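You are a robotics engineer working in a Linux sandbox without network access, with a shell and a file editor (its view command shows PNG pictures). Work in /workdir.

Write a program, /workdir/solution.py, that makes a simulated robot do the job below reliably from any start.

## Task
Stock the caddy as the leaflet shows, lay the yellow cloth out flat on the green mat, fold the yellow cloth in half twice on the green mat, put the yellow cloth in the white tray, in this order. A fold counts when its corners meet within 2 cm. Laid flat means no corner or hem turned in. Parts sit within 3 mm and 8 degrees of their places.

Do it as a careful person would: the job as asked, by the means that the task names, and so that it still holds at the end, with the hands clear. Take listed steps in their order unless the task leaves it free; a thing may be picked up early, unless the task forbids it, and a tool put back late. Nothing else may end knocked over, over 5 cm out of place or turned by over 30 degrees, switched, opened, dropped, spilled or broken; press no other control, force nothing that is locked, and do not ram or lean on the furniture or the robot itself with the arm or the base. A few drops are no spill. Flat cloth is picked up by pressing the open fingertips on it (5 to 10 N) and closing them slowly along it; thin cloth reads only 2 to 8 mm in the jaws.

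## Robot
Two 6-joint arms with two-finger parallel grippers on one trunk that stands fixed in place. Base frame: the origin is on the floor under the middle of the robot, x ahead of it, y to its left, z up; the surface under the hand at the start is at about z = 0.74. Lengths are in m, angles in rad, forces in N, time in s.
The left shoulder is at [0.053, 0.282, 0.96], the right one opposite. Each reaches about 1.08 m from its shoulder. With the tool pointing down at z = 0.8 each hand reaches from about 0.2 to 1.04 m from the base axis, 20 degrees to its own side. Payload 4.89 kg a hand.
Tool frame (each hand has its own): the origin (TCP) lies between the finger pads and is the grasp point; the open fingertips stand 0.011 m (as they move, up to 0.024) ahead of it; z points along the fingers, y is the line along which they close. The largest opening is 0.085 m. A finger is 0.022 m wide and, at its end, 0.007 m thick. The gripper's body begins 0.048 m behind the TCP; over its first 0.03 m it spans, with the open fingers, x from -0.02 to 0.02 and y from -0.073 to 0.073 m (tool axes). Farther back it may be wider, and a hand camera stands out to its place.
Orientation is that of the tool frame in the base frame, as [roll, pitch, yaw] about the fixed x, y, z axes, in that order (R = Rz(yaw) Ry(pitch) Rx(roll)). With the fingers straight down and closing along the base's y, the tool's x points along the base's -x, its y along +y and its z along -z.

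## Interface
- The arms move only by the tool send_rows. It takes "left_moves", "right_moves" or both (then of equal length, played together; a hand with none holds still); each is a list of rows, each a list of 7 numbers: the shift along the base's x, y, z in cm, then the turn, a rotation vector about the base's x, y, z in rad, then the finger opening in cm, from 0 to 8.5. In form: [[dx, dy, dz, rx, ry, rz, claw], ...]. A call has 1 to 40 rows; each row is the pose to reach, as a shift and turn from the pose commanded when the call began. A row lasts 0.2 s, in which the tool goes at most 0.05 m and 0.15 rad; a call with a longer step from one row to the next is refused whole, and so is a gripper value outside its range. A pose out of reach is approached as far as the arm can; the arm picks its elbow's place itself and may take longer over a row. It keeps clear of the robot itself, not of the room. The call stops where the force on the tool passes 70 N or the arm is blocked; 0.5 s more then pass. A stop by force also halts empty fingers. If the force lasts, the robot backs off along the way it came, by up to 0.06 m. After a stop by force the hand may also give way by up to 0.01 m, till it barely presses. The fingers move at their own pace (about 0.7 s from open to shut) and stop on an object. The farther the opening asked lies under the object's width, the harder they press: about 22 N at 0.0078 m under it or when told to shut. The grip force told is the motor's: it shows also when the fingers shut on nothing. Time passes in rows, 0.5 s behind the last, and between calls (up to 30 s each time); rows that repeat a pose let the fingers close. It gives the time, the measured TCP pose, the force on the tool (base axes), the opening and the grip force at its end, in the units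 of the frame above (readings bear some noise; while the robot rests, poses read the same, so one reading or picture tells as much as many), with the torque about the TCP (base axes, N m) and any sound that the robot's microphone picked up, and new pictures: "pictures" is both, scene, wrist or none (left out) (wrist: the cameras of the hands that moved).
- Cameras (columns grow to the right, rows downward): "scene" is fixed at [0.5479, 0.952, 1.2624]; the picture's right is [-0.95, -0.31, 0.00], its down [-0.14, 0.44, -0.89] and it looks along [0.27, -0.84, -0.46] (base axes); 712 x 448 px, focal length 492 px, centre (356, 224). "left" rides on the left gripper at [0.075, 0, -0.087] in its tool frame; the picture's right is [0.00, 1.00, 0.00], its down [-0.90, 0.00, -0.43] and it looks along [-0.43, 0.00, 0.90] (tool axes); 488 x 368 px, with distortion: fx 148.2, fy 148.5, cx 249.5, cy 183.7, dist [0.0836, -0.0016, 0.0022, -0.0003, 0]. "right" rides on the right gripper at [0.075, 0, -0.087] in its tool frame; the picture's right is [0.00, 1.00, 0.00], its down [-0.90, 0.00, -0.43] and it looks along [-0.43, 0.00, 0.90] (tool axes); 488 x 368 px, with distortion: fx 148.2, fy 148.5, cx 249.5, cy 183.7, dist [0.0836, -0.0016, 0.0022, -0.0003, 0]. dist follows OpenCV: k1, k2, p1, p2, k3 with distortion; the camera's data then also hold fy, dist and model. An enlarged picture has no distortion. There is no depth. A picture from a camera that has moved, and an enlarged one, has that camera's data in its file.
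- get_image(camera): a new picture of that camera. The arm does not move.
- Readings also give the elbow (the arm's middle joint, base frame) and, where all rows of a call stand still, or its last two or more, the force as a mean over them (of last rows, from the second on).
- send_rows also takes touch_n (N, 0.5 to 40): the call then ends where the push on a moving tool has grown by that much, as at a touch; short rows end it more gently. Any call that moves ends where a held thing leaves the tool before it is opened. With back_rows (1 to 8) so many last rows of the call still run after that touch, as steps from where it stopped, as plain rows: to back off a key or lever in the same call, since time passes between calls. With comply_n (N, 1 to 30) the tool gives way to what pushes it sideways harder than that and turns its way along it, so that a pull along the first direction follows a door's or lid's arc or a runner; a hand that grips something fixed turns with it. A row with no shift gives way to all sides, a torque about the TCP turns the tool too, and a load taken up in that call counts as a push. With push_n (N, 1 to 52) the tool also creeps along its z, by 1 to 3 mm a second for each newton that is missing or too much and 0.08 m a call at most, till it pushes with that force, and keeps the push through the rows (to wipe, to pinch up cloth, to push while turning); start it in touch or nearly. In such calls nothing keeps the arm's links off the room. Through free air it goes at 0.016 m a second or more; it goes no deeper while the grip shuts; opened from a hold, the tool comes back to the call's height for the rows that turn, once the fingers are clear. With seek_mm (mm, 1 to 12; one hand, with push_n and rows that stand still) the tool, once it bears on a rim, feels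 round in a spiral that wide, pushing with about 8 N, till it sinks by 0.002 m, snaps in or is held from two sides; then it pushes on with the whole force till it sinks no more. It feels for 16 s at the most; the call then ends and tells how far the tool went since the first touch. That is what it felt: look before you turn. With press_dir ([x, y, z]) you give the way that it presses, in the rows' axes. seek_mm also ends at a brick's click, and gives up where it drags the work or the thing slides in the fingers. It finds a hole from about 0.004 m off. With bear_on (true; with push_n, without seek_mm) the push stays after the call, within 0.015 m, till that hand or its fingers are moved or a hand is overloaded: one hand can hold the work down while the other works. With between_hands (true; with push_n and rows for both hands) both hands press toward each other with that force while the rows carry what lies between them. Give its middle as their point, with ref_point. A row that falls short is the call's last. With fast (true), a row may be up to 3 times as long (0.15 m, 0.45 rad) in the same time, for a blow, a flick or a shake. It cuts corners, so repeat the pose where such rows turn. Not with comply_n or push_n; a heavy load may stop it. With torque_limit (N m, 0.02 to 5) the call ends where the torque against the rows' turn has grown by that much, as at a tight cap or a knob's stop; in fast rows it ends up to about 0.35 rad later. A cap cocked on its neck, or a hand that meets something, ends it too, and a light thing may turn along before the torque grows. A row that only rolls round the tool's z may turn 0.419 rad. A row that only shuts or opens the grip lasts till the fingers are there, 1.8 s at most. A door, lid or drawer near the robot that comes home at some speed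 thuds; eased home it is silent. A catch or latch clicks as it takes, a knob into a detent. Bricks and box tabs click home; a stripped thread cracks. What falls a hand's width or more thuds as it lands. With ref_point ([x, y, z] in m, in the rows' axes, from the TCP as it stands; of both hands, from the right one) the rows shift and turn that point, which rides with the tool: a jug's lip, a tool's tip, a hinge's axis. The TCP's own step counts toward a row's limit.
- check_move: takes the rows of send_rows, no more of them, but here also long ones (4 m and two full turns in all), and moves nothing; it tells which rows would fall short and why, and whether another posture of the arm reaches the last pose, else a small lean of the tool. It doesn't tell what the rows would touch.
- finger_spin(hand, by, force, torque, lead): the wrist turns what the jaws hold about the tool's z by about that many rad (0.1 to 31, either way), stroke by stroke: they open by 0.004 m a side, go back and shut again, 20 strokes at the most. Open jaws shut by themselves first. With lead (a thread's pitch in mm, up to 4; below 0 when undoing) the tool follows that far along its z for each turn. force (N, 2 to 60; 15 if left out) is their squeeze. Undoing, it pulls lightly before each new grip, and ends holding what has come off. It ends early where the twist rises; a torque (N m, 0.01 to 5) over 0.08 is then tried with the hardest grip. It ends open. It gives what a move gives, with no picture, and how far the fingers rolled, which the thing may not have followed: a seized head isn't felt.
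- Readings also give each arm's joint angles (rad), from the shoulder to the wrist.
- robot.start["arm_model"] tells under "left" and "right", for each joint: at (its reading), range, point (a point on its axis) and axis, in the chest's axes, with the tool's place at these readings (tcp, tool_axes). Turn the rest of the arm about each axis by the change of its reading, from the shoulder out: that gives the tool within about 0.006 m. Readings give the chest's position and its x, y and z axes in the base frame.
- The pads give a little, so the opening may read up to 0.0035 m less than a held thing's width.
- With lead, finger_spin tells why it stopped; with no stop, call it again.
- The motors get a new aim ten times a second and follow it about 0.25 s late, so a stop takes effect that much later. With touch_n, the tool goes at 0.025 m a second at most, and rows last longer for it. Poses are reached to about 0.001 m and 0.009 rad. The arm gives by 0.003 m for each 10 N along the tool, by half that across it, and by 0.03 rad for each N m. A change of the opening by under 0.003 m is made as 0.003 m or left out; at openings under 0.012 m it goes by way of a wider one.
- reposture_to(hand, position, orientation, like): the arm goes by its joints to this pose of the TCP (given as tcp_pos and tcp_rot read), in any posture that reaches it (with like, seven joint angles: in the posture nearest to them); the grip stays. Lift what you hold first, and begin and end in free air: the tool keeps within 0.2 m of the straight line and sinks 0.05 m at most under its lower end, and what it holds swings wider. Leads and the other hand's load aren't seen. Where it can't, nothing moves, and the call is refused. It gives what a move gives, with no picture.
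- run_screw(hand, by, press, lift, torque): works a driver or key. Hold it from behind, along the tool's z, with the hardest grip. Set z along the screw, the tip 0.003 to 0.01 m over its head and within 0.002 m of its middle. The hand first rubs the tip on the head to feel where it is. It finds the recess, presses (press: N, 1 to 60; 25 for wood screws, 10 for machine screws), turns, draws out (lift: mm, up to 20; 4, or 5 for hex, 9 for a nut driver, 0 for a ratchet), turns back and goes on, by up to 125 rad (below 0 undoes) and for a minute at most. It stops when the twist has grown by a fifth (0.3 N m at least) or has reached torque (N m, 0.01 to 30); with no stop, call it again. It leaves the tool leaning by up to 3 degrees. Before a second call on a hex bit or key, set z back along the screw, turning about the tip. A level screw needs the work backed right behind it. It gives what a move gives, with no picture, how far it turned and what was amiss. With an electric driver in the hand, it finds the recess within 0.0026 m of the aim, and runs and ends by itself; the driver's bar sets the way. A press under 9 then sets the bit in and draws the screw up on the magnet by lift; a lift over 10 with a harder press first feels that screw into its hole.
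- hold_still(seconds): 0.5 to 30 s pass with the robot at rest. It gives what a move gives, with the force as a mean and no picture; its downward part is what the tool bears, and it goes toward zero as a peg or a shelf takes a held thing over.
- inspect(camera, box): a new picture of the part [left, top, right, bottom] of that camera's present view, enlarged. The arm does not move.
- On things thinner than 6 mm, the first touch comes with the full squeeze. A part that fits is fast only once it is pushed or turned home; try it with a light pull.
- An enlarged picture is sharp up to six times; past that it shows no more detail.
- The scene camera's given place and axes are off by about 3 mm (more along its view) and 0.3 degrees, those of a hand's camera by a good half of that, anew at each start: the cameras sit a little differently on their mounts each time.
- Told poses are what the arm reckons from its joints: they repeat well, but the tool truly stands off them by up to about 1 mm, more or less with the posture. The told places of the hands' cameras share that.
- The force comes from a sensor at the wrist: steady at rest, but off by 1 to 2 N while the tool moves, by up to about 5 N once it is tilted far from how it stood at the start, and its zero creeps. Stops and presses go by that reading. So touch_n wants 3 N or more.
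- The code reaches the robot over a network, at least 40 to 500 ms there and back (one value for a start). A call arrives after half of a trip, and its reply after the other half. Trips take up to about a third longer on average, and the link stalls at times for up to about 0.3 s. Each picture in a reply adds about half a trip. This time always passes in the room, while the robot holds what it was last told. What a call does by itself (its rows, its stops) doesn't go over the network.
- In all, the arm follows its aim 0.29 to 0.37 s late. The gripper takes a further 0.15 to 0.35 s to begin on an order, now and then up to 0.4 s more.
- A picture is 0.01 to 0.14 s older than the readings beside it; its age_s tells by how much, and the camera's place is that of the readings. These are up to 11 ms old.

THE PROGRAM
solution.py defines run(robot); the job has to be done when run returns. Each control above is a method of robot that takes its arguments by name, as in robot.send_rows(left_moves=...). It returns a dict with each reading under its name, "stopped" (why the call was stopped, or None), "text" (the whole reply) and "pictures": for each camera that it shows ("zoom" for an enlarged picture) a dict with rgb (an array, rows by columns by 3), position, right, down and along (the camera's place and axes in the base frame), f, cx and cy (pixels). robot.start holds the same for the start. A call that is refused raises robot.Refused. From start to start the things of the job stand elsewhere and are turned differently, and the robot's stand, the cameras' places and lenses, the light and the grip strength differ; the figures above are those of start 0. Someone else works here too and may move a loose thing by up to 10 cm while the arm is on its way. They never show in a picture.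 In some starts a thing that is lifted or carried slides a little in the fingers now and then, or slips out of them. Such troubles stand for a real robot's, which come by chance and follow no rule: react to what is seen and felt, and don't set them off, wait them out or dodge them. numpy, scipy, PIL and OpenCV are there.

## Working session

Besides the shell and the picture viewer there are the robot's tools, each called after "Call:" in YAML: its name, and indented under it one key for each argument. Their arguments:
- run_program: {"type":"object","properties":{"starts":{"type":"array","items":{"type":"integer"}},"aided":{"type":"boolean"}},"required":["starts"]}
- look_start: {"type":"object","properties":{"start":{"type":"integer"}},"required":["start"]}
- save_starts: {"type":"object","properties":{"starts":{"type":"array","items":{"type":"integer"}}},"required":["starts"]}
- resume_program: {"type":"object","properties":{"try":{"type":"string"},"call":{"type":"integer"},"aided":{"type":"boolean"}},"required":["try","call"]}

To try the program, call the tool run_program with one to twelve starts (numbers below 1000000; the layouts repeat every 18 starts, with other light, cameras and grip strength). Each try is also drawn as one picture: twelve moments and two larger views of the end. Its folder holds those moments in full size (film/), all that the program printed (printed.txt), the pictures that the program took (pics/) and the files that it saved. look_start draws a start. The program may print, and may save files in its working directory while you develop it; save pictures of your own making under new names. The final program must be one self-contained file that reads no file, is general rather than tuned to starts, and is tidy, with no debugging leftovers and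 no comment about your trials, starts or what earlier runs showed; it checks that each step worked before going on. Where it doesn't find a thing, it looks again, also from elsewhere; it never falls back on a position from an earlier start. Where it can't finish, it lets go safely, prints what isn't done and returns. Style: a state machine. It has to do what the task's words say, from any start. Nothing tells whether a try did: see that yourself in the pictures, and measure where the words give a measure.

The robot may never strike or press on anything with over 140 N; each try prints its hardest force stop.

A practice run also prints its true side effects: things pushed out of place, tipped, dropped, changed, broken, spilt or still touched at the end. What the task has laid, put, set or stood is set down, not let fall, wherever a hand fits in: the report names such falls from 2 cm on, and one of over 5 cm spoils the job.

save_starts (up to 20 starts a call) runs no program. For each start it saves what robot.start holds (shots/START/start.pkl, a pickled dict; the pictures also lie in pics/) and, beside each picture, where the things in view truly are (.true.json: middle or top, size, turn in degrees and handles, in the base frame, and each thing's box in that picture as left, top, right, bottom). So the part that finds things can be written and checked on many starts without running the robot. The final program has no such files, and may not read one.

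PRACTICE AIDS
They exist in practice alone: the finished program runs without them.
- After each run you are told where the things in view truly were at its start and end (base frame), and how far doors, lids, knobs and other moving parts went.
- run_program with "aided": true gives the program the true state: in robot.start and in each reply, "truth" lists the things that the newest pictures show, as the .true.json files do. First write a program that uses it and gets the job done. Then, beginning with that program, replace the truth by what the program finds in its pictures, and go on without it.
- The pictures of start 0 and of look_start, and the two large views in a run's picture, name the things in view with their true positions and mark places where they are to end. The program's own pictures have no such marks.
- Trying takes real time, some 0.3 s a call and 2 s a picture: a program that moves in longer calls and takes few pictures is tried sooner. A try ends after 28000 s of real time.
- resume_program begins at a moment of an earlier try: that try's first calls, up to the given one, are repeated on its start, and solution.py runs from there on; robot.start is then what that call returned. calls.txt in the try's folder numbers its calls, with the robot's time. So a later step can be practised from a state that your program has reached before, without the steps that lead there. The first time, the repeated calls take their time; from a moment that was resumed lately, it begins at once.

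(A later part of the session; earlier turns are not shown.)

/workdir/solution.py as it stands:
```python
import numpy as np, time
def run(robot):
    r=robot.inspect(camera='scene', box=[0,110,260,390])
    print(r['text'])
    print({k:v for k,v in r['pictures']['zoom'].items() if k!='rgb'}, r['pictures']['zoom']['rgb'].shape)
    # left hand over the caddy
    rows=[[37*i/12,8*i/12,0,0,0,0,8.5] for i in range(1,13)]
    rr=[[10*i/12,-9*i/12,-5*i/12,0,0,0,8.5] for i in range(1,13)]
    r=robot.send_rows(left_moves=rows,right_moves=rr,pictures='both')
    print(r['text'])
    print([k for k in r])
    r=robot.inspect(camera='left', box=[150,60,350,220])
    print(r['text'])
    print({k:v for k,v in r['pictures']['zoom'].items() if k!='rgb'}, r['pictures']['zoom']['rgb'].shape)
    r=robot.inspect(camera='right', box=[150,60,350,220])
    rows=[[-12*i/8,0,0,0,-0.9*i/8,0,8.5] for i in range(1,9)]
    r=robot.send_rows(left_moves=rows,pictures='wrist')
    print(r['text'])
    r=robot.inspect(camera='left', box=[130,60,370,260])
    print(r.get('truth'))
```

Call:
run_program:
  starts: [0]
  aided: true

```text
start 0: the program ran to its end; ended at 6 s after 6 calls; force stops 0; side effects: none; picture: runs/002_start0/film.png
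truly, at the start (base frame, m): air blower middle [0.714, 0.305, 0.802], turned -87.0 degrees; acetone dropper middle [0.736, 0.206, 0.785], turned 82.0 degrees; alcohol dropper middle [0.827, 0.185, 0.785], turned 103.0 degrees; swab tube middle [0.786, 0.275, 0.787], turned 131.0 degrees; inspection loupe middle [0.674, 0.237, 0.763], turned -80.0 degrees; lens tissue pack middle [0.709, 0.521, 0.771], turned 114.0 degrees; finger cot tub middle [0.777, 0.381, 0.765], turned -3.0 degrees; lens brush middle [0.696, 0.436, 0.786], turned -100.0 degrees; yellow cloth middle [0.731, -0.386, 0.759], its own corners [[0.697, -0.3, 0.741], [0.743, -0.351, 0.741], [0.735, -0.356, 0.778], [0.627, -0.472, 0.741]], 29% lying open; green mat top [0.82, -0.02, 0.742], turned -90.0 degrees; white tray top [0.999, -0.338, 0.744], turned -70.0 degrees; white tray middle [0.999, -0.338, 0.752], turned -70.0 degrees; cleaning caddy middle [0.89, 0.34, 0.754], turned -90.0 degrees
truly, at the end (base frame, m): air blower middle [0.714, 0.305, 0.802], turned -87.0 degrees; acetone dropper middle [0.736, 0.206, 0.785], turned 82.0 degrees; alcohol dropper middle [0.827, 0.185, 0.785], turned 103.0 degrees; swab tube middle [0.786, 0.275, 0.787], turned 131.0 degrees; inspection loupe middle [0.674, 0.237, 0.763], turned -80.0 degrees; lens tissue pack middle [0.709, 0.521, 0.771], turned 114.0 degrees; finger cot tub middle [0.777, 0.381, 0.765], turned -3.0 degrees; lens brush middle [0.696, 0.436, 0.786], turned -100.0 degrees; yellow cloth middle [0.731, -0.386, 0.759], its own corners [[0.697, -0.3, 0.741], [0.743, -0.351, 0.741], [0.735, -0.356, 0.778], [0.627, -0.472, 0.741]], 29% lying open; green mat top [0.82, -0.02, 0.742], turned -90.0 degrees; white tray top [0.999, -0.338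, 0.744], turned -70.0 degrees; cleaning caddy middle [0.89, 0.34, 0.754], turned -90.0 degrees; white tray middle [0.999, -0.338, 0.752], turned -70.0 degrees; leaflet middle [1.128, 0.355, 0.873], turned -88.0 degrees
right_tcp_rot: [-3.141, 0.002, 3.142]
right_contact_force: [0.3, 0.0, -1.2]
right_torque: [0.0, 0.04, -0.01]
right_grip_width: 0.0853
right_finger_force: 0.1
right_joint angles: [-0.136, 0.562, 0.0, 1.281, 1.843, 1.571, -0.136]
right_elbow: [0.2849, -0.4438, 1.32]
left joints allow a turn about the tool's z of: [2.967, -2.967]
chest position: [-0.0, 0.0, 0.9601]
chest axes: [[1.0, 0.0001, 0.0], [-0.0001, 1.0, 0.0], [0.0, 0.0, 1.0]]
[{'name': 'air blower', 'centre': [0.714, 0.305, 0.802], 'size': [0.052, 0.052, 0.125], 'yaw': -87.0, 'tilt': 0, 'foot_top_z': [0.74, 0.865]}, {'name': 'acetone dropper', 'centre': [0.736, 0.206, 0.785], 'size': [0.032, 0.032, 0.09], 'yaw': 82.0, 'tilt': 0, 'foot_top_z': [0.74, 0.83]}, {'name': 'alcohol dropper', 'centre': [0.827, 0.185, 0.785], 'size': [0.032, 0.032, 0.09], 'yaw': 103.0, 'tilt': 0, 'foot_top_z': [0.74, 0.83]}, {'name': 'swab tube', 'centre': [0.786, 0.275, 0.787], 'size': [0.027, 0.027, 0.095], 'yaw': 131.0, 'tilt': 0, 'foot_top_z': [0.74, 0.835]}, {'name': 'inspection loupe', 'centre': [0.674, 0.237, 0.763], 'size': [0.04, 0.04, 0.046], 'yaw': -80.0, 'tilt': 0, 'foot_top_z': [0.74, 0.786]}, {'name': 'lens tissue pack', 'centre': [0.709, 0.521, 0.771], 'size': [0.07, 0.02, 0.062], 'yaw': 114.0, 'tilt': 0, 'foot_top_z': [0.74, 0.802]}, {'name': 'finger cot tub', 'centre': [0.777, 0.381, 0.765], 'size': [0.032, 0.032, 0.05], 'yaw': -3.0, 'tilt': 0, 'foot_top_z': [0.74, 0.79]}, {'name': 'lens brush', 'centre': [0.696, 0.436, 0.786], 'size': [0.021, 0.021, 0.092], 'yaw': -100.0, 'tilt': 0, 'foot_top_z': [0.74, 0.832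]}, {'name': 'yellow cloth', 'centre': [0.731, -0.386, 0.759], 'corners': [[0.683, -0.299, 0.743], [0.627, -0.472, 0.741], [0.72, -0.513, 0.747], [0.829, -0.4, 0.756]], 'top_z': 0.799, 'own_corners': [[0.697, -0.3, 0.741], [0.743, -0.351, 0.741], [0.735, -0.356, 0.778], [0.627, -0.472, 0.741]], 'lies_open': 0.29}, {'name': 'green mat', 'top': [0.82, -0.02, 0.742], 'size': [0.37, 0.38], 'yaw': -90.0}, {'name': 'white tray', 'top': [0.999, -0.338, 0.744], 'size': [0.21, 0.21], 'yaw': -70.0}, {'name': 'cleaning caddy', 'centre': [0.89, 0.34, 0.754], 'size': [0.245, 0.13, 0.028], 'yaw': -90.0, 'tilt': 0, 'foot_top_z': [0.74, 0.768]}, {'name': 'white tray', 'centre': [0.999, -0.338, 0.752], 'size': [0.22, 0.22, 0.025], 'yaw': -70.0, 'tilt': 0, 'foot_top_z': [0.74, 0.765]}, {'name': 'leaflet', 'centre': [1.128, 0.355, 0.873], 'size': [0.42, 0.193, 0.265], 'yaw': -88.0, 'tilt': 0, 'foot_top_z': [0.74, 1.005]}]
```

```bash
cd /workdir; ls -R runs/002_start0; cat runs/002_start0/calls.txt; cut -c1-400 runs/002_start0/printed.txt | head -90
```

```text
runs/002_start0:
calls.txt
film
film.png
pics
printed.txt
solution.py

runs/002_start0/film:
00_0s.png
01_0s.png
02_0s.png
03_3s.png
04_3s.png
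05_3s.png
06_3s.png
07_3s.png
08_3s.png
09_6s.png
10_6s.png
11_6s.png

runs/002_start0/pics:
000_left.json
000_left.png
000_right.json
000_right.png
000_scene.json
000_scene.png
001_zoom.json
001_zoom.png
002_left.json
002_left.png
002_right.json
002_right.png
002_scene.json
002_scene.png
003_zoom.json
003_zoom.png
004_zoom.json
004_zoom.png
005_left.json
005_left.png
006_zoom.json
006_zoom.png
1 0.1 s inspect
2 3.2 s send_rows
3 3.4 s inspect
4 3.5 s inspect
5 5.8 s send_rows
6 5.9 s inspect
1.60 times; it has an f, cx and cy of its own
{'position': array([0.5479, 0.952 , 1.2624]), 'right': array([-0.9517, -0.3071,  0.    ]), 'down': array([-0.1415,  0.4386, -0.8875]), 'along': array([ 0.2725, -0.8446, -0.4608]), 'f': 788.0, 'cx': 569.6, 'cy': 182.4, 'age_s': 0.108} (448, 712, 3)
time: 3.2
left_tcp_pos: [0.9112, 0.3406, 1.0236]
left_tcp_rot: [3.141, 0.0, -3.142]
left_contact_force: [0.7, 0.6, -0.1]
left_torque: [-0.09, 0.09, -0.02]
left_grip_width: 0.0853
left_finger_force: 0.0
left_joint angles: [-0.065, 1.012, 0.0, 0.353, 1.365, 1.571, -0.065]
left_elbow: [0.42, 0.4361, 1.185]
right_tcp_pos: [0.7754, -0.3823, 0.9733]
right_tcp_rot: [-3.141, 0.0, 3.142]
right_contact_force: [-0.2, -0.1, -0.2]
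right_torque: [-0.01, -0.01, 0.01]
right_grip_width: 0.0853
right_finger_force: 0.0
right_joint angles: [-0.136, 0.56, 0.0, 1.281, 1.843, 1.571, -0.136]
right_elbow: [0.2849, -0.4438, 1.32]
left joints allow a turn about the tool's z of: [2.967, -2.967]
right joints allow a turn about the tool's z of: [3.142, -2.793]
chest position: [-0.0001, 0.0, 0.9601]
chest axes: [[1.0, 0.0, 0.0001], [0.0, 1.0, 0.0], [-0.0001, 0.0, 1.0]]
['stopped', 'text', 'time', 'left_tcp_pos', 'left_tcp_rot', 'left_contact_force', 'left_torque', 'left_grip_width', 'left_finger_force', 'left_joint angles', 'left_elbow', 'right_tcp_pos', 'right_tcp_rot', 'right_contact_force', 'right_torque', 'right_grip_width', 'right_finger_force', 'right_joint angles', 'right_elbow', "left joints allow a turn about the tool's z of", "right joints allow a turn
2.42 times; it has an f, cx and cy of its own
{'position': array([0.8365, 0.3415, 1.1095]), 'right': array([ 1.e-04,  1.e+00, -9.e-04]), 'down': array([9.029e-01, 4.000e-04, 4.300e-01]), 'along': array([ 4.300e-01, -9.000e-04, -9.029e-01]), 'f': 358.5, 'cx': 242.7, 'cy': 285.2, 'age_s': 0.022} (372, 488, 3)
time: 5.8
left_tcp_pos: [0.7903, 0.3409, 1.0226]
left_tcp_rot: [3.14, 0.899, -3.142]
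left_contact_force: [1.9, 2.3, 1.0]
left_torque: [-0.21, 0.31, -0.26]
left_grip_width: 0.0853
left_finger_force: 0.1
left_joint angles: [-0.103, 0.41, 0.0, 1.868, 3.175, 1.492, -0.065]
left_elbow: [0.229, 0.4298, 1.3502]
right_tcp_pos: [0.7757, -0.3825, 0.9726]
right_tcp_rot: [-3.141, 0.002, 3.142]
right_contact_force: [0.3, 0.0, -1.2]
right_torque: [0.0, 0.04, -0.01]
right_grip_width: 0.0853
right_finger_force: 0.1
right_joint angles: [-0.136, 0.562, 0.0, 1.281, 1.843, 1.571, -0.136]
right_elbow: [0.2849, -0.4438, 1.32]
left joints allow a turn about the tool's z of: [2.967, -2.967]
chest position: [-0.0, 0.0, 0.9601]
chest axes: [[1.0, 0.0001, 0.0], [-0.0001, 1.0, 0.0], [0.0, 0.0, 1.0]]
[{'name': 'air blower', 'centre': [0.714, 0.305, 0.802], 'size': [0.052, 0.052, 0.125], 'yaw': -87.0, 'tilt': 0, 'foot_top_z': [0.74, 0.865]}, {'name': 'acetone dropper', 'centre': [0.736, 0.206, 0.785], 'size': [0.032, 0.032, 0.09], 'yaw': 82.0, 'tilt': 0, 'foot_top_z': [0.74, 0.83]}, {'name': 'alcohol dropper', 'centre': [0.827, 0.185, 0.785], 'size': [0.032, 0.032, 0.09], 'yaw': 103.0, 'tilt': 
```

```bash
cd /workdir; cat > mont.py <<'EOF'
import sys,cv2,numpy as np
def mont(files,out,cols=2,scale=1.0,label=True):
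    ims=[]
    for f in files:
        im=cv2.imread(f) if isinstance(f,str) else f
        im=cv2.resize(im,None,fx=scale,fy=scale,interpolation=cv2.INTER_CUBIC if scale>1 else cv2.INTER_AREA)
        if label and isinstance(f,str): cv2.putText(im,f.split('/')[-1][:-4],(4,14),0,0.5,(0,0,255),1)
        ims.append(im)
    h=max(i.shape[0] for i in ims); w=max(i.shape[1] for i in ims)
    rows=(len(ims)+cols-1)//cols
    M=np.zeros((rows*h,cols*w,3),np.uint8)
    for k,im in enumerate(ims):
        M[k//cols*h:k//cols*h+im.shape[0],k%cols*w:k%cols*w+im.shape[1]]=im
    cv2.imwrite(out,M)
if __name__=='__main__':
    mont(sys.argv[4:],sys.argv[1],int(sys.argv[2]),float(sys.argv[3]))
EOF
P=runs/002_start0/pics; python3 mont.py tmp/m.png 2 1.4 $P/002_left.png $P/003_zoom.png $P/002_right.png $P/004_zoom.png $P/005_left.png $P/006_zoom.png
```

```text
(no output)
```

View /workdir/tmp/m.png

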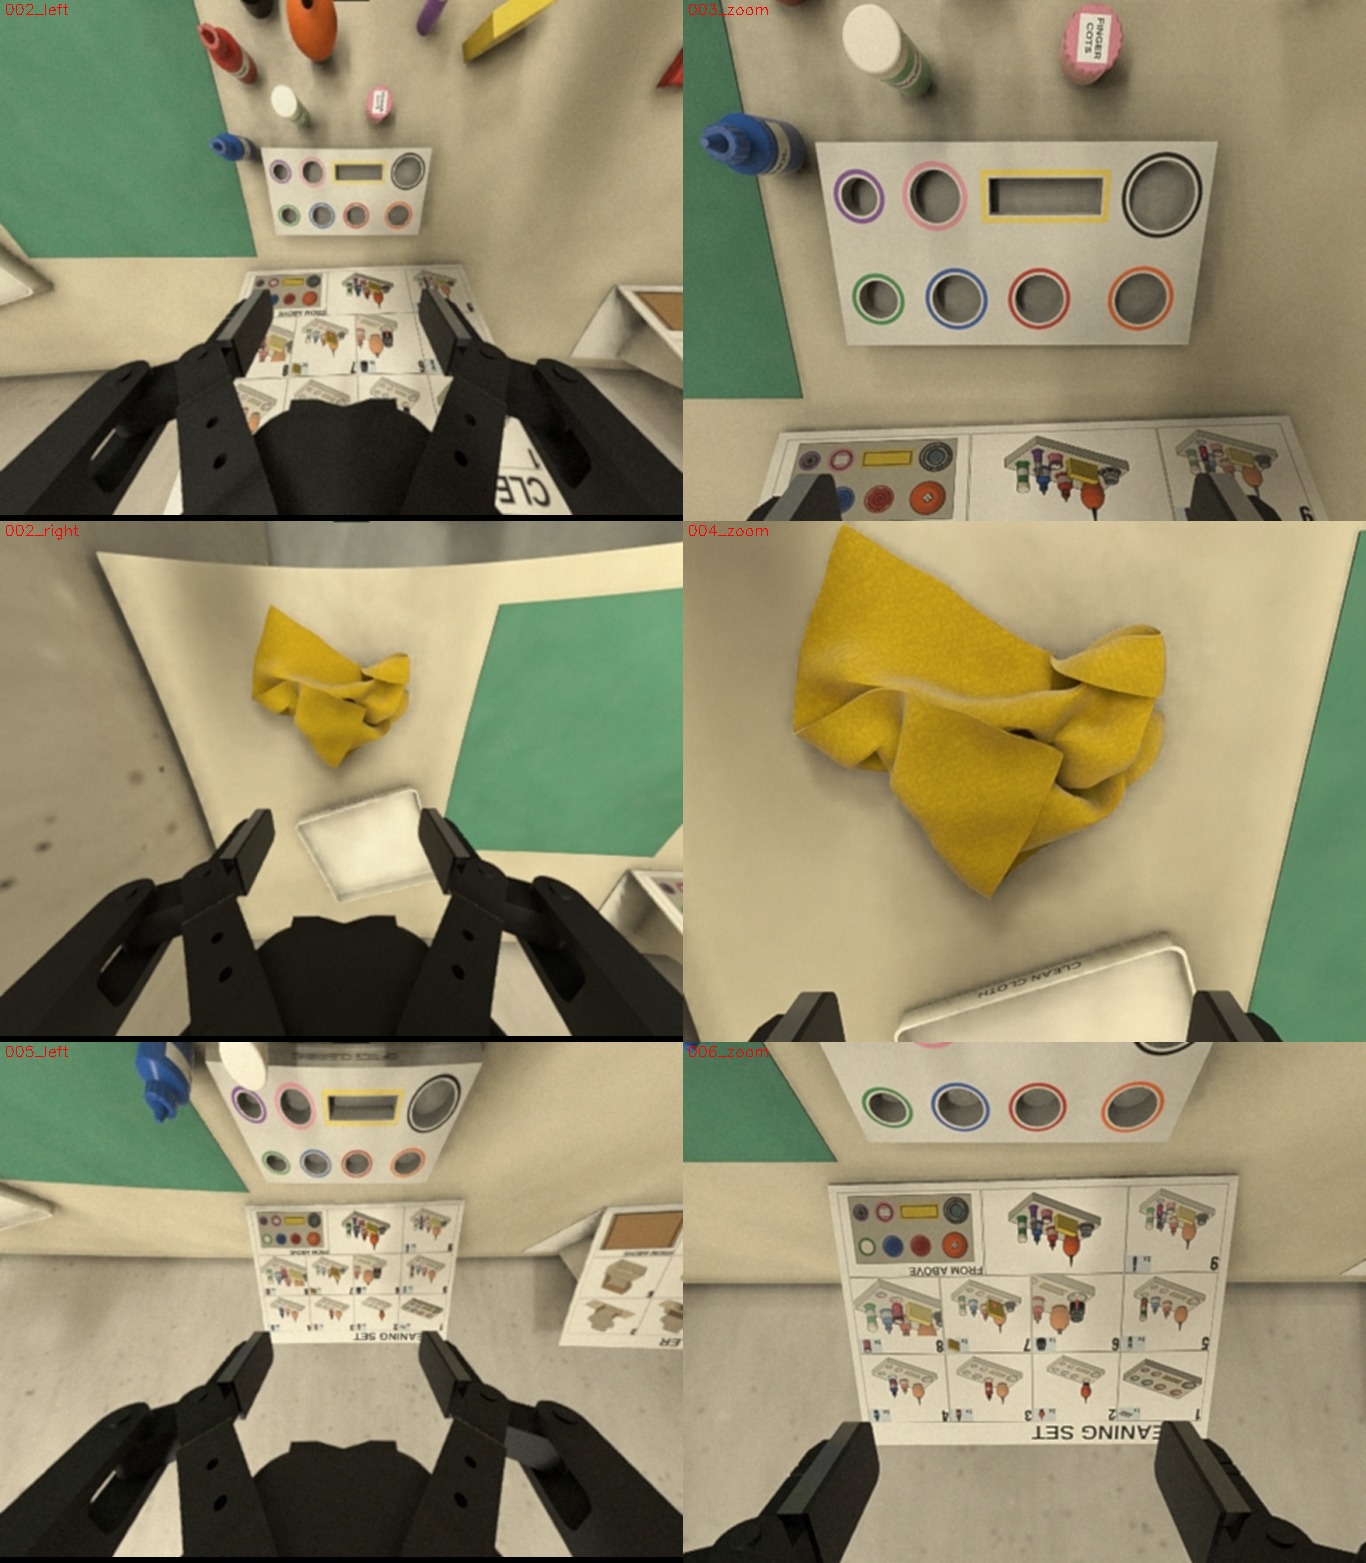

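```bash
cd /workdir; mkdir -p src; cat > src/base0.py <<'EOF'
import math, time, pickle
import cv2
import numpy as np
from scipy.spatial.transform import Rotation as Rot

DOWN = np.diag([-1.0, 1.0, -1.0])
def V(*a): return np.array(a, float)
def rotm(v): return Rot.from_rotvec(np.asarray(v, float)).as_matrix()
def rotv(R): return Rot.from_matrix(R).as_rotvec()
def ori(yaw=0.0, pitch=0.0, roll=0.0):
    return rotm([0, 0, yaw]) @ rotm([0, -pitch, 0]) @ rotm([roll, 0, 0]) @ DOWN

class Rig:
    def __init__(s, robot):
        s.robot = robot
        s.last = robot.start
        s.grip = {h: robot.start[h + '_grip_width'] for h in ('left', 'right')}
        s.grip = {h: min(0.085, g) for h, g in s.grip.items()}
        s.n = 0
    def pose(s, h):
        return V(*s.last[h + '_tcp_pos']), Rot.from_euler('xyz', s.last[h + '_tcp_rot']).as_matrix()
    def width(s, h): return s.last[h + '_grip_width']
    def force(s, h): return V(*s.last[h + '_contact_force'])
    def move(s, step=0.045, turn=0.13, gstep=1.0, pictures=None, hold=0, **kw):
        ways = {h: kw.pop(h) for h in ('left', 'right') if h in kw}
        n = len(next(iter(ways.values())))
        cur = {h: (*s.pose(h), s.grip[h]) for h in ways}
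        path = {h: [] for h in ways}
        for k in range(n):
            nxt = {}
            m = 1
            for h in ways:
                w = ways[h][k]
                nxt[h] = tuple(cur[h][i] if w[i] is None else w[i] for i in range(3))
                m = max(m, math.ceil(np.linalg.norm(nxt[h][0] - cur[h][0]) / step - 1e-6),
                        math.ceil(np.linalg.norm(rotv(nxt[h][1] @ cur[h][1].T)) / turn - 1e-6),
                        math.ceil(abs(nxt[h][2] - cur[h][2]) / gstep - 1e-6))
            for h in ways:
                a, b = cur[h], nxt[h]
                rv = rotv(b[1] @ a[1].T)
                for i in range(1, m + 1):
                    t = i / m
                    path[h].append((a[0] + t * (b[0] - a[0]), rotm(rv * t) @ a[1], a[2] + t * (b[2] - a[2])))
            cur = nxt
        for h in ways: path[h] += [path[h][-1]] * hold
        total = len(next(iter(path.values())))
        base = {h: s.pose(h) for h in ways}
        for i in range(0, total, 40):
            args = dict(kw)
            for h in ways:
                p0, R0 = base[h]
                part = path[h][i:i + 40]
                args[h + '_moves'] = [[*map(float, (p - p0) * 100), *map(float, rotv(R @ R0.T)), float(np.clip(g * 100, 0, 8.5))] for p, R, g in part]
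                base[h] = part[-1][:2]
                s.grip[h] = part[-1][2]
            if pictures and i + 40 >= total: args['pictures'] = pictures
            t0=time.time()
            s.last = s.robot.send_rows(**args); s.n += 1
            s.dt=time.time()-t0
            if s.last['stopped']: break
        return s.last
    def zoom(s, cam, box):
        s.n += 1
        r = s.robot.inspect(camera=cam, box=[int(round(b)) for b in box])
        s.truth = r.get('truth')
        return r['pictures']['zoom']
    def zoom_at(s, cam, pt, half):
        c = s.robot.start['pictures']['scene']
        d = V(*pt) - c['position']; z = d @ c['along']
        u, v = c['cx'] + c['f'] * (d @ c['right']) / z, c['cy'] + c['f'] * (d @ c['down']) / z
        w = c['f'] * half / z
        return s.zoom('scene', [max(0,u - w * 1.59), max(0,v - w), min(712,u + w * 1.59), min(448,v + w)])
    def say(s, tag):
        L = s.last
        print(f"#{s.n} {tag} t={L['time']} dt={getattr(s,'dt',0):.1f} stop={L['stopped']}", *[f"{h[0]}:{L[h+'_tcp_pos']} F{L[h+'_contact_force']} w{L[h+'_grip_width']} g{L[h+'_finger_force']}" for h in ('left', 'right')])
        extra=[l for l in L['text'].split('\n') if not l.startswith(('left_','right_','chest','time','left joints','right joints'))]
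        if extra: print('   ',extra)
def cloth_truth(t):
    for x in t or []:
        if x['name']=='yellow cloth': return x
EOF
cat > src/exp1.py <<'EOF'
def run(robot):
    g=Rig(robot)
    c=cloth_truth(robot.start['truth']); print(c)
    oc=np.array(c['own_corners']); ctr=V(*c['centre'])
    k=np.argmax(np.linalg.norm((oc-ctr)[:,:2],axis=1))
    d=(ctr-oc[k])[:2]; d/=np.linalg.norm(d)
    p=oc[k][:2]+d*0.025
    a=math.atan2(d[1],d[0])-math.pi/2
    a=(a+math.pi/2)%math.pi-math.pi/2
    print(k,p,a)
    g.move(right=[(V(*p,0.82),ori(a),0.035)],pictures='wrist'); g.say('above')
    g.move(right=[(V(*p,0.78),ori(a),0.035)]); g.say('near')
    g.move(right=[(V(*p,0.745),ori(a),0.035)],step=0.005,touch_n=4,pictures='wrist'); g.say('touch')
    g.move(right=[(None,None,0.035)],hold=3,push_n=7); g.say('push')
    g.move(right=[(None,None,0.0)],gstep=0.004,hold=3,push_n=7,pictures='wrist'); g.say('close')
    g.zoom('right',[190,130,310,250])
    g.move(right=[(V(*p,0.80),None,0.0)],step=0.02,pictures='wrist'); g.say('lift')
    g.zoom('right',[190,130,310,250]); print(cloth_truth(g.truth))
    g.move(right=[(V(*p,1.0),None,0.0),(V(0.75,-0.1,1.22),ori(0),0)],step=0.04,hold=3,pictures='both'); g.say('lift')
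    print(cloth_truth(g.last['truth']))
    g.move(right=[(V(0.95,-0.02,1.0),ori(0,0.4),0),(V(0.95,-0.02,0.9),ori(0,0.4),0),(V(0.66,-0.02,0.79),ori(0),0)],step=0.04,hold=3,pictures='both'); g.say('lay')
    print(cloth_truth(g.last['truth']))
    g.move(right=[(None,None,0.04)],hold=3)
    g.move(right=[(V(0.8,-0.02,1.0),ori(0),0.085)],hold=3,pictures='both'); g.say('look')
    g.zoom('right',[130,60,370,240]); print(cloth_truth(g.truth))
EOF
cat src/base0.py src/exp1.py > solution.py
```

```text
(no output)
```

Call:
run_program:
  starts: [0,1,2,3]
  aided: true

```text
start 0: the program ran to its end; ended at 31 s after 13 calls; force stops 0; side effects: none; picture: runs/003_start0/film.png
truly, at the start (base frame, m): air blower middle [0.714, 0.305, 0.802], turned -87.0 degrees; acetone dropper middle [0.736, 0.206, 0.785], turned 82.0 degrees; alcohol dropper middle [0.827, 0.185, 0.785], turned 103.0 degrees; swab tube middle [0.786, 0.275, 0.787], turned 131.0 degrees; inspection loupe middle [0.674, 0.237, 0.763], turned -80.0 degrees; lens tissue pack middle [0.709, 0.521, 0.771], turned 114.0 degrees; finger cot tub middle [0.777, 0.381, 0.765], turned -3.0 degrees; lens brush middle [0.696, 0.436, 0.786], turned -100.0 degrees; yellow cloth middle [0.731, -0.386, 0.759], its own corners [[0.697, -0.3, 0.741], [0.743, -0.351, 0.741], [0.735, -0.356, 0.778], [0.627, -0.472, 0.741]], 29% lying open; green mat top [0.82, -0.02, 0.742], turned -90.0 degrees; white tray top [0.999, -0.338, 0.744], turned -70.0 degrees; white tray middle [0.999, -0.338, 0.752], turned -70.0 degrees; cleaning caddy middle [0.89, 0.34, 0.754], turned -90.0 degrees
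truly, at the end (base frame, m): air blower middle [0.714, 0.305, 0.802], turned -87.0 degrees; acetone dropper middle [0.736, 0.206, 0.785], turned 82.0 degrees; alcohol dropper middle [0.827, 0.185, 0.785], turned 103.0 degrees; swab tube middle [0.786, 0.275, 0.787], turned 131.0 degrees; inspection loupe middle [0.674, 0.237, 0.763], turned -80.0 degrees; lens tissue pack middle [0.709, 0.521, 0.771], turned 114.0 degrees; finger cot tub middle [0.777, 0.381, 0.765], turned -3.0 degrees; lens brush middle [0.696, 0.436, 0.786], turned -100.0 degrees; yellow cloth middle [0.824, -0.038, 0.753], its own corners [[0.87, 0.037, 0.756], [0.86, -0.111, 0.743], [0.92, 0.021, 0.743], [0.646, 0.006, 0.763]], 41% lying open; green mat top [0.82, -0.02, 0.742], turned -90.0 degrees; white tray top [0.999, -0.338, 0.744], turned -70.0 degrees; cleaning caddy middle [0.89, 0.34, 0.754], turned -90.0 degrees
649] F[-1.0, 0.3, 1.0] w0.0351 g0.0
    ["stopped in row 6 (right hand): the force on the tool changed by as much as was asked; the commanded pose now lies on the row's line, as far along as the tool got"]
#4 push t=6.4 dt=5.3 stop=None l:[0.5408, 0.2612, 1.0228] F[0.4, 0.5, 0.8] w0.0853 g0.0 r:[0.6471, -0.4557, 0.7647] F[-1.6, 1.1, 7.9] w0.0356 g0.0
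#5 close t=14.7 dt=30.7 stop=None l:[0.5409, 0.2612, 1.0228] F[0.3, 0.7, 0.6] w0.0853 g0.0 r:[0.6473, -0.4558, 0.7659] F[1.3, 1.5, 6.6] w0.0028 g5.5
#7 lift t=16.0 dt=6.7 stop=None l:[0.541, 0.261, 1.0227] F[-0.3, 0.8, 0.8] w0.0853 g0.1 r:[0.6454, -0.4561, 0.7969] F[-0.8, -0.3, -0.8] w0.0028 g5.7
{'name': 'yellow cloth', 'centre': [0.725, -0.387, 0.758], 'corners': [[0.73, -0.297, 0.741], [0.63, -0.439, 0.762], [0.715, -0.516, 0.754], [0.827, -0.401, 0.758]], 'top_z': 0.795, 'own_corners': [[0.697, -0.3, 0.741], [0.743, -0.351, 0.741], [0.729, -0.359, 0.774], [0.636, -0.465, 0.767]], 'lies_open': 0.31}
#9 lift t=20.7 dt=22.3 stop=None l:[0.5409, 0.2609, 1.0228] F[-0.3, -0.8, 0.4] w0.0853 g0.1 r:[0.7477, -0.1029, 1.2177] F[-0.1, 0.1, -0.8] w0.0028 g5.7
    ['right hand out of reach, approached as far as the arm can: row 17 (row 17: joint 3 at its end (1 is at the shoulder); short by 0.004 m and 0.0 rad)']
{'name': 'yellow cloth', 'centre': [0.755, -0.114, 1.012], 'corners': [[0.712, -0.057, 0.945], [0.663, -0.148, 0.909], [0.836, -0.132, 0.904], [0.839, -0.089, 0.929]], 'top_z': 1.202, 'own_corners': [[0.761, -0.079, 0.954], [0.739, -0.161, 0.825], [0.743, -0.081, 0.947], [0.751, -0.11, 1.181]], 'lies_open': 0.17}
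#10 lay t=25.9 dt=24.6 stop=None l:[0.5409, 0.2612, 1.0228] F[0.4, 0.1, 0.3] w0.0853 g0.3 r:[0.6607, -0.0202, 0.7899] F[0.5, -0.2, -1.0] w0.0028 g5.4
{'name': 'yellow cloth', 'centre': [0.824, -0.039, 0.754], 'corners': [[0.756, 0.028, 0.752], [0.644, -0.02, 0.766], [0.868, -0.154, 0.745], [0.927, 0.031, 0.75]], 'top_z': 0.783, 'own_corners': [[0.869, 0.037, 0.756], [0.86, -0.111, 0.743], [0.92, 0.021, 0.743], [0.663, -0.034, 0.763]], 'lies_open': 0.38}
#12 look t=30.6 dt=7.0 stop=None l:[0.5409, 0.2612, 1.0228] F[0.1, 0.3, 0.0] w0.0853 g0.1 r:[0.8, -0.0204, 0.9995] F[-0.5, -0.1, -1.6] w0.0848 g0.1
{'name': 'yellow cloth', 'centre': [0.824, -0.038, 0.753], 'corners': [[0.927, 0.031, 0.749], [0.646, 0.006, 0.763], [0.648, -0.029, 0.749], [0.933, -0.106, 0.749]], 'top_z': 0.782, 'own_corners': [[0.87, 0.037, 0.756], [0.86, -0.111, 0.743], [0.92, 0.021, 0.743], [0.646, 0.006, 0.763]], 'lies_open': 0.41}

start 1: the program ran to its end; ended at 29 s after 13 calls; force stops 0; side effects: none; picture: runs/003_start1/film.png
truly, at the start (base frame, m): air blower middle [0.829, 0.534, 0.802], turned 78.0 degrees; acetone dropper middle [0.76, 0.582, 0.785], turned 126.0 degrees; alcohol dropper middle [0.748, 0.435, 0.785], turned -114.0 degrees; swab tube middle [0.816, 0.217, 0.787], turned 15.0 degrees; inspection loupe middle [0.782, 0.289, 0.763], turned -80.0 degrees; lens tissue pack middle [0.706, 0.213, 0.771], turned -151.0 degrees; finger cot tub middle [0.784, 0.362, 0.765], turned 28.0 degrees; lens brush middle [0.805, 0.416, 0.786], turned -81.0 degrees; yellow cloth middle [0.774, -0.375, 0.757], its own corners [[0.737, -0.29, 0.75], [0.803, -0.334, 0.741], [0.824, -0.336, 0.752], [0.682, -0.425, 0.741]], 24% lying open; white tray top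 [1.061, -0.327, 0.744], turned -83.0 degrees
truly, at the end (base frame, m): air blower middle [0.829, 0.534, 0.802], turned 78.0 degrees; acetone dropper middle [0.76, 0.582, 0.785], turned 126.0 degrees; alcohol dropper middle [0.748, 0.435, 0.785], turned -114.0 degrees; swab tube middle [0.816, 0.217, 0.787], turned 15.0 degrees; inspection loupe middle [0.782, 0.289, 0.763], turned -80.0 degrees; lens tissue pack middle [0.706, 0.213, 0.771], turned -151.0 degrees; finger cot tub middle [0.784, 0.362, 0.765], turned 28.0 degrees; lens brush middle [0.805, 0.416, 0.786], turned -81.0 degrees; yellow cloth middle [0.947, -0.002, 0.761], its own corners [[0.978, -0.041, 0.743], [0.826, -0.023, 0.743], [1.022, 0.053, 0.744], [1.047, -0.025, 0.743]], 25% lying open; green mat top [0.87, -0.02, 0.742], turned -90.0 degrees; white tray top [1.061, -0.327, 0.744], turned -83.0 degrees
0] w0.0348 g0.0
    ["stopped in row 6 (right hand): the force on the tool changed by as much as was asked; the commanded pose now lies on the row's line, as far along as the tool got"]
#4 push t=6.9 dt=6.4 stop=None l:[0.514, 0.2228, 1.0802] F[0.3, -0.3, -0.4] w0.0851 g0.1 r:[0.7045, -0.4132, 0.7639] F[-2.1, -0.4, 6.8] w0.0348 g0.5
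#5 close t=15.3 dt=33.2 stop=None l:[0.514, 0.2228, 1.0802] F[0.2, -0.3, -0.5] w0.0851 g0.0 r:[0.7046, -0.4128, 0.7649] F[-0.7, -1.3, 7.1] w0.0019 g15.9
#7 lift t=16.7 dt=6.7 stop=None l:[0.5141, 0.2227, 1.0801] F[0.1, -0.1, -0.4] w0.0851 g0.1 r:[0.7032, -0.413, 0.7981] F[-0.2, -0.1, -0.3] w0.0019 g15.8
{'name': 'yellow cloth', 'centre': [0.771, -0.374, 0.758], 'corners': [[0.757, -0.287, 0.741], [0.699, -0.326, 0.76], [0.748, -0.476, 0.774], [0.875, -0.394, 0.752]], 'top_z': 0.795, 'own_corners': [[0.738, -0.289, 0.75], [0.803, -0.334, 0.741], [0.825, -0.336, 0.75], [0.696, -0.424, 0.765]], 'lies_open': 0.23}
#9 lift t=21.6 dt=20.8 stop=None l:[0.5141, 0.2227, 1.0801] F[0.0, -0.1, 0.0] w0.0851 g0.1 r:[0.749, -0.1008, 1.2187] F[0.2, -0.4, 0.1] w0.0019 g15.2
{'name': 'yellow cloth', 'centre': [0.76, -0.088, 1.018], 'corners': [[0.702, -0.033, 0.876], [0.69, -0.131, 0.928], [0.845, -0.111, 0.949], [0.841, -0.086, 0.958]], 'top_z': 1.207, 'own_corners': [[0.79, -0.117, 0.933], [0.738, -0.046, 0.835], [0.782, -0.048, 0.959], [0.756, -0.114, 1.184]], 'lies_open': 0.13}
#10 lay t=24.0 dt=11.6 stop=None l:[0.5142, 0.2228, 1.0801] F[-0.7, -0.7, -0.6] w0.0851 g0.2 r:[0.9432, -0.0226, 1.0072] F[-0.1, 0.2, -0.5] w0.0019 g15.2
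    ['right hand out of reach, approached as far as the arm can: row 8 (row 8: joint 3 at its end (1 is at the shoulder); short by 0.011 m and 0.0 rad)']
{'name': 'yellow cloth', 'centre': [0.944, -0.011, 0.825], 'corners': [[0.987, 0.055, 0.758], [0.824, 0.019, 0.747], [0.893, -0.074, 0.743], [1.015, -0.014, 0.773]], 'top_z': 1.001, 'own_corners': [[0.979, -0.045, 0.743], [0.826, -0.023, 0.743], [0.987, 0.055, 0.758], [0.962, -0.035, 0.978]], 'lies_open': 0.18}
#12 look t=28.4 dt=4.5 stop=None l:[0.5142, 0.2227, 1.0801] F[-0.4, -0.6, -0.5] w0.0851 g0.0 r:[0.8006, -0.0201, 1.0007] F[-0.1, -1.0, -0.5] w0.0851 g0.1
{'name': 'yellow cloth', 'centre': [0.947, -0.002, 0.761], 'corners': [[1.04, 0.046, 0.75], [0.825, 0.02, 0.75], [0.894, -0.073, 0.743], [1.047, -0.025, 0.743]], 'top_z': 0.808, 'own_corners': [[0.978, -0.041, 0.743], [0.826, -0.023, 0.743], [1.022, 0.053, 0.744], [1.047, -0.025, 0.743]], 'lies_open': 0.25}

start 2: the program ran to its end; ended at 35 s after 13 calls; force stops 0; side effects: none; picture: runs/003_start2/film.png
truly, at the start (base frame, m): air blower middle [0.675, 0.298, 0.802], turned 11.0 degrees; acetone dropper middle [0.912, 0.545, 0.785], turned -122.0 degrees; alcohol dropper middle [0.726, 0.484, 0.785], turned 168.0 degrees; swab tube middle [0.782, 0.422, 0.787], turned -135.0 degrees; inspection loupe middle [0.601, 0.021, 0.763], turned 76.0 degrees; lens tissue pack middle [0.716, 0.566, 0.771], turned 134.0 degrees; finger cot tub middle [0.784, 0.277, 0.765], turned -65.0 degrees; lens brush middle [0.658, 0.426, 0.786], turned -96.0 degrees; yellow cloth middle [0.73, -0.333, 0.757], its own corners [[0.696, -0.244, 0.741], [0.782, -0.28, 0.742], [0.783, -0.289, 0.746], [0.622, -0.39, 0.741]], 26% lying open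; green mat top [0.82, -0.02, 0.742], turned -90.0 degrees; white tray top [1.053, -0.322, 0.744], turned -55.0 degrees; cleaning caddy middle [0.89, 0.34, 0.754], turned -90.0 degrees
truly, at the end (base frame, m): air blower middle [0.675, 0.298, 0.802], turned 11.0 degrees; acetone dropper middle [0.912, 0.545, 0.785], turned -122.0 degrees; alcohol dropper middle [0.726, 0.484, 0.785], turned 168.0 degrees; swab tube middle [0.782, 0.422, 0.787], turned -135.0 degrees; inspection loupe middle [0.601, 0.021, 0.763], turned 76.0 degrees; lens tissue pack middle [0.716, 0.566, 0.771], turned 134.0 degrees; finger cot tub middle [0.784, 0.277, 0.765], turned -65.0 degrees; lens brush middle [0.658, 0.426, 0.786], turned -96.0 degrees; yellow cloth middle [0.972, -0.019, 0.759], its own corners [[0.887, -0.031, 0.748], [0.864, -0.061, 0.743], [1.012, -0.005, 0.743], [0.999, 0.1, 0.778]], 30% lying open; green mat top [0.82, -0.02, 0.742], turned -90.0 degrees; white tray top [1.053, -0.322, 0.744], turned -55.0 degrees; cleaning caddy middle [0.89, 0.34, 0.754], turned -90.0 degrees
, 0.7646] F[-0.4, 0.1, 1.7] w0.0352 g0.4
    ["stopped in row 5 (right hand): the force on the tool changed by as much as was asked; the commanded pose now lies on the row's line, as far along as the tool got"]
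#4 push t=8.4 dt=8.1 stop=None l:[0.7128, 0.3551, 1.0127] F[0.3, 0.5, 0.1] w0.0851 g0.0 r:[0.6445, -0.3786, 0.7644] F[0.0, 1.2, 6.8] w0.0352 g0.1
#5 close t=17.0 dt=30.0 stop=None l:[0.7128, 0.3552, 1.0127] F[0.3, 0.5, 0.0] w0.0851 g0.0 r:[0.6445, -0.3782, 0.7657] F[-0.4, 0.6, 6.9] w0.0035 g7.2
#7 lift t=19.4 dt=6.7 stop=None l:[0.713, 0.355, 1.0126] F[0.2, 0.3, 0.4] w0.0851 g0.1 r:[0.6438, -0.3784, 0.7964] F[0.4, 0.0, -0.5] w0.0029 g5.2
{'name': 'yellow cloth', 'centre': [0.728, -0.333, 0.758], 'corners': [[0.732, -0.25, 0.75], [0.658, -0.273, 0.764], [0.684, -0.44, 0.76], [0.834, -0.355, 0.753]], 'top_z': 0.788, 'own_corners': [[0.695, -0.244, 0.741], [0.781, -0.28, 0.742], [0.782, -0.289, 0.75], [0.639, -0.371, 0.772]], 'lies_open': 0.25}
#9 lift t=25.3 dt=20.3 stop=None l:[0.7129, 0.3551, 1.0126] F[-0.4, 0.2, -0.1] w0.0851 g0.1 r:[0.748, -0.1003, 1.2182] F[0.2, 0.1, -0.5] w0.0029 g5.6
{'name': 'yellow cloth', 'centre': [0.775, -0.098, 1.012], 'corners': [[0.806, -0.039, 0.873], [0.724, -0.031, 0.923], [0.776, -0.171, 0.914], [0.824, -0.168, 0.943]], 'top_z': 1.207, 'own_corners': [[0.732, -0.128, 0.931], [0.801, -0.091, 0.827], [0.796, -0.081, 0.955], [0.74, -0.101, 1.194]], 'lies_open': 0.13}
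#10 lay t=28.5 dt=14.4 stop=None l:[0.7129, 0.3552, 1.0127] F[-0.6, 0.2, -0.4] w0.0851 g0.0 r:[0.9376, -0.0251, 1.0145] F[0.1, -0.1, -0.2] w0.0029 g5.7
    ['right hand out of reach, approached as far as the arm can: row 8 (row 8: joint 3 at its end (1 is at the shoulder); short by 0.02 m and 0.017 rad)']
{'name': 'yellow cloth', 'centre': [0.946, -0.032, 0.829], 'corners': [[0.934, 0.045, 0.743], [0.855, -0.049, 0.745], [0.954, -0.082, 0.774], [0.994, -0.022, 0.951]], 'top_z': 1.01, 'own_corners': [[0.884, -0.031, 0.749], [0.864, -0.06, 0.743], [0.986, 0.009, 0.761], [0.939, -0.026, 0.99]], 'lies_open': 0.13}
#12 look t=34.1 dt=5.4 stop=None l:[0.7129, 0.355, 1.0126] F[0.3, 0.5, -0.4] w0.0851 g0.1 r:[0.8, -0.0204, 0.9998] F[0.5, 0.1, 0.0] w0.0851 g0.0
{'name': 'yellow cloth', 'centre': [0.972, -0.019, 0.759], 'corners': [[0.996, 0.111, 0.77], [0.862, -0.062, 0.745], [0.964, -0.094, 0.754], [1.051, 0.069, 0.744]], 'top_z': 0.807, 'own_corners': [[0.887, -0.031, 0.748], [0.864, -0.061, 0.743], [1.012, -0.005, 0.743], [0.999, 0.1, 0.778]], 'lies_open': 0.3}

start 3: the program ran to its end; ended at 33 s after 13 calls; force stops 0; side effects: none; picture: runs/003_start3/film.png
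truly, at the start (base frame, m): air blower middle [0.745, 0.204, 0.802], turned 85.0 degrees; acetone dropper middle [0.623, 0.156, 0.785], turned 19.0 degrees; alcohol dropper middle [0.877, 0.483, 0.785], turned -155.0 degrees; swab tube middle [0.637, 0.403, 0.787], turned 43.0 degrees; inspection loupe middle [0.798, 0.128, 0.764], turned 34.0 degrees; lens tissue pack middle [0.653, 0.484, 0.771], turned -76.0 degrees; finger cot tub middle [0.77, 0.273, 0.765], turned 15.0 degrees; lens brush middle [0.636, 0.274, 0.786], turned -95.0 degrees; yellow cloth middle [0.739, -0.445, 0.758], its own corners [[0.695, -0.36, 0.744], [0.763, -0.383, 0.742], [0.787, -0.411, 0.759], [0.634, -0.516, 0.741]], 30% lying open; green mat top [0.82, -0.07, 0.742], turned -90.0 degrees; white tray top [1.005, -0.379, 0.744], turned -88.0 degrees
truly, at the end (base frame, m): air blower middle [0.745, 0.204, 0.802], turned 85.0 degrees; acetone dropper middle [0.623, 0.156, 0.785], turned 19.0 degrees; alcohol dropper middle [0.877, 0.483, 0.785], turned -155.0 degrees; swab tube middle [0.637, 0.403, 0.787], turned 43.0 degrees; inspection loupe middle [0.798, 0.128, 0.764], turned 34.0 degrees; lens tissue pack middle [0.653, 0.484, 0.771], turned -76.0 degrees; finger cot tub middle [0.77, 0.273, 0.765], turned 15.0 degrees; lens brush middle [0.636, 0.274, 0.786], turned -95.0 degrees; yellow cloth middle [0.817, -0.043, 0.753], its own corners [[0.834, -0.058, 0.743], [0.845, -0.099, 0.743], [0.906, -0.015, 0.757], [0.676, -0.037, 0.757]], 31% lying open; green mat top [0.82, -0.07, 0.742], turned -90.0 degrees; white tray top [1.005, -0.379, 0.744], turned -88.0 degrees; cleaning caddy middle [0.89, 0.29, 0.754], turned -90.0 degrees
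1.9] w0.0352 g0.2
    ["stopped in row 6 (right hand): the force on the tool changed by as much as was asked; the commanded pose now lies on the row's line, as far along as the tool got"]
#4 push t=7.2 dt=6.6 stop=None l:[0.5364, 0.1623, 1.0222] F[-0.3, 0.1, 0.0] w0.0853 g0.1 r:[0.6553, -0.5021, 0.7645] F[-1.6, 0.1, 7.2] w0.0352 g0.1
#5 close t=15.6 dt=34.3 stop=None l:[0.5364, 0.1622, 1.0222] F[-0.3, 0.1, -0.2] w0.0853 g0.1 r:[0.656, -0.5021, 0.7657] F[-0.4, -0.5, 6.6] w0.0024 g13.0
#7 lift t=17.2 dt=6.9 stop=None l:[0.5366, 0.1621, 1.0221] F[0.2, 0.0, 0.1] w0.0853 g0.1 r:[0.6544, -0.5019, 0.7961] F[0.1, -0.2, -0.3] w0.0024 g13.0
{'name': 'yellow cloth', 'centre': [0.737, -0.445, 0.758], 'corners': [[0.695, -0.36, 0.744], [0.644, -0.485, 0.771], [0.754, -0.556, 0.749], [0.848, -0.442, 0.748]], 'top_z': 0.797, 'own_corners': [[0.695, -0.36, 0.744], [0.763, -0.383, 0.742], [0.787, -0.412, 0.759], [0.651, -0.507, 0.763]], 'lies_open': 0.29}
#9 lift t=22.2 dt=20.4 stop=None l:[0.5367, 0.1625, 1.0219] F[-0.3, -0.3, 0.1] w0.0853 g0.1 r:[0.7483, -0.1024, 1.2179] F[-0.3, 0.3, -0.3] w0.0024 g12.5
    ['right hand out of reach, approached as far as the arm can: row 18 (row 18: joint 3 at its end (1 is at the shoulder); short by 0.004 m and 0.0 rad)']
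{'name': 'yellow cloth', 'centre': [0.746, -0.092, 1.005], 'corners': [[0.713, -0.027, 0.857], [0.656, -0.078, 0.918], [0.695, -0.176, 0.955], [0.839, -0.102, 0.923]], 'top_z': 1.204, 'own_corners': [[0.695, -0.176, 0.955], [0.743, -0.052, 0.815], [0.766, -0.057, 0.945], [0.752, -0.108, 1.184]], 'lies_open': 0.14}
#10 lay t=27.6 dt=28.7 stop=None l:[0.5366, 0.1623, 1.0222] F[-0.3, 0.0, -0.1] w0.0853 g0.1 r:[0.66, -0.0212, 0.7903] F[0.7, -0.3, 0.5] w0.0024 g12.2
{'name': 'yellow cloth', 'centre': [0.816, -0.043, 0.753], 'corners': [[0.88, 0.047, 0.747], [0.65, -0.011, 0.76], [0.645, -0.021, 0.764], [0.92, -0.121, 0.76]], 'top_z': 0.778, 'own_corners': [[0.834, -0.058, 0.743], [0.845, -0.099, 0.743], [0.906, -0.015, 0.757], [0.665, -0.032, 0.764]], 'lies_open': 0.31}
#12 look t=32.6 dt=5.0 stop=None l:[0.5366, 0.1623, 1.0222] F[0.1, -0.3, -0.3] w0.0853 g0.1 r:[0.8, -0.0202, 0.9996] F[-0.3, -0.3, -0.2] w0.0853 g0.1
{'name': 'yellow cloth', 'centre': [0.817, -0.043, 0.753], 'corners': [[0.88, 0.047, 0.747], [0.651, -0.014, 0.756], [0.648, -0.033, 0.761], [0.92, -0.121, 0.76]], 'top_z': 0.782, 'own_corners': [[0.834, -0.058, 0.743], [0.845, -0.099, 0.743], [0.906, -0.015, 0.757], [0.676, -0.037, 0.757]], 'lies_open': 0.31}
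```

```bash
cd /workdir; ls runs/003_start0/pics | grep png | tr '\n' ' '; P=runs/003_start0/pics; python3 mont.py tmp/m.png 3 0.95 $P/003_right.png $P/006_zoom.png $P/008_zoom.png $P/009_right.png $P/009_scene.png $P/013_zoom.png; head -c 1500 runs/003_start0/printed.txt
```

```text
000_left.png 000_right.png 000_scene.png 001_right.png 003_right.png 006_right.png 008_zoom.png 009_right.png 010_zoom.png 011_right.png 011_scene.png 012_right.png 012_scene.png 014_right.png 014_scene.png 015_zoom.png {'name': 'yellow cloth', 'centre': [0.731, -0.386, 0.759], 'corners': [[0.683, -0.299, 0.743], [0.627, -0.472, 0.741], [0.72, -0.513, 0.747], [0.829, -0.4, 0.756]], 'top_z': 0.799, 'own_corners': [[0.697, -0.3, 0.741], [0.743, -0.351, 0.741], [0.735, -0.356, 0.778], [0.627, -0.472, 0.741]], 'lies_open': 0.29}
3 [ 0.64626613 -0.45606839] -0.8798530987924951
#1 above t=2.1 dt=4.9 stop=None l:[0.5409, 0.261, 1.0228] F[-0.2, 0.0, -0.1] w0.0853 g0.1 r:[0.6463, -0.4568, 0.8199] F[-0.2, 0.4, -0.8] w0.0351 g0.1
#2 near t=3.1 dt=2.0 stop=None l:[0.541, 0.261, 1.0227] F[0.3, 0.9, 0.5] w0.0853 g0.1 r:[0.6463, -0.4556, 0.78] F[0.1, -0.1, -0.3] w0.0351 g0.0
#3 touch t=4.9 dt=5.6 stop=stopped in row 6 (right hand): the force on the tool changed by as much as was asked; the commanded pose now lies on the row's line, as far along as the tool got l:[0.541, 0.261, 1.0227] F[0.5, 0.6, 0.9] w0.0853 g0.1 r:[0.6469, -0.4557, 0.7649] F[-1.0, 0.3, 1.0] w0.0351 g0.0
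    ["stopped in row 6 (right hand): the force on the tool changed by as much as was asked; the commanded pose now lies on the row's line, as far along as the tool got"]
#4 push t=6.4 dt=5.3 stop=None l:[0.5408, 0.2612, 1.0228] F[0.4, 0.5, 0.8] w0.0853 g0.0 r:[0.6471, -0.4557, 0.7647] F[-1.6, 1.1, 7.9] w0.0356 g0.0
#5 close t=14.7 dt=30.7 stop=None l:[0.5409, 0.2612, 1.0228] F[0.3, 0.7, 0.6] w0.0853 g0.0 r:[0.6473, -0.4558, 0.7659] F[1.3, 1.5, 6.6] w0.0028 g5.5
#7 lift t=16.0 dt=6.7 stop=None l:[0.541, 0.261, 1.0227] F[-0.3, 0.8, 0.8] w0.[ WARN:0@0.016] global loadsave.cpp:275 findDecoder imread_('runs/003_start0/pics/006_zoom.png'): can't open/read file: check file path/integrity
Traceback (most recent call last):
  File "/workdir/mont.py", line 16, in <module>
    mont(sys.argv[4:],sys.argv[1],int(sys.argv[2]),float(sys.argv[3]))
    ~~~~^^^^^^^^^^^^^^^^^^^^^^^^^^^^^^^^^^^^^^^^^^^^^^^^^^^^^^^^^^^^^^
  File "/workdir/mont.py", line 6, in mont
    im=cv2.resize(im,None,fx=scale,fy=scale,interpolation=cv2.INTER_CUBIC if scale>1 else cv2.INTER_AREA)
cv2.error: OpenCV(4.12.0) /io/opencv/modules/imgproc/src/resize.cpp:4208: error: (-215:Assertion failed) !ssize.empty() in function 'resize'
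```

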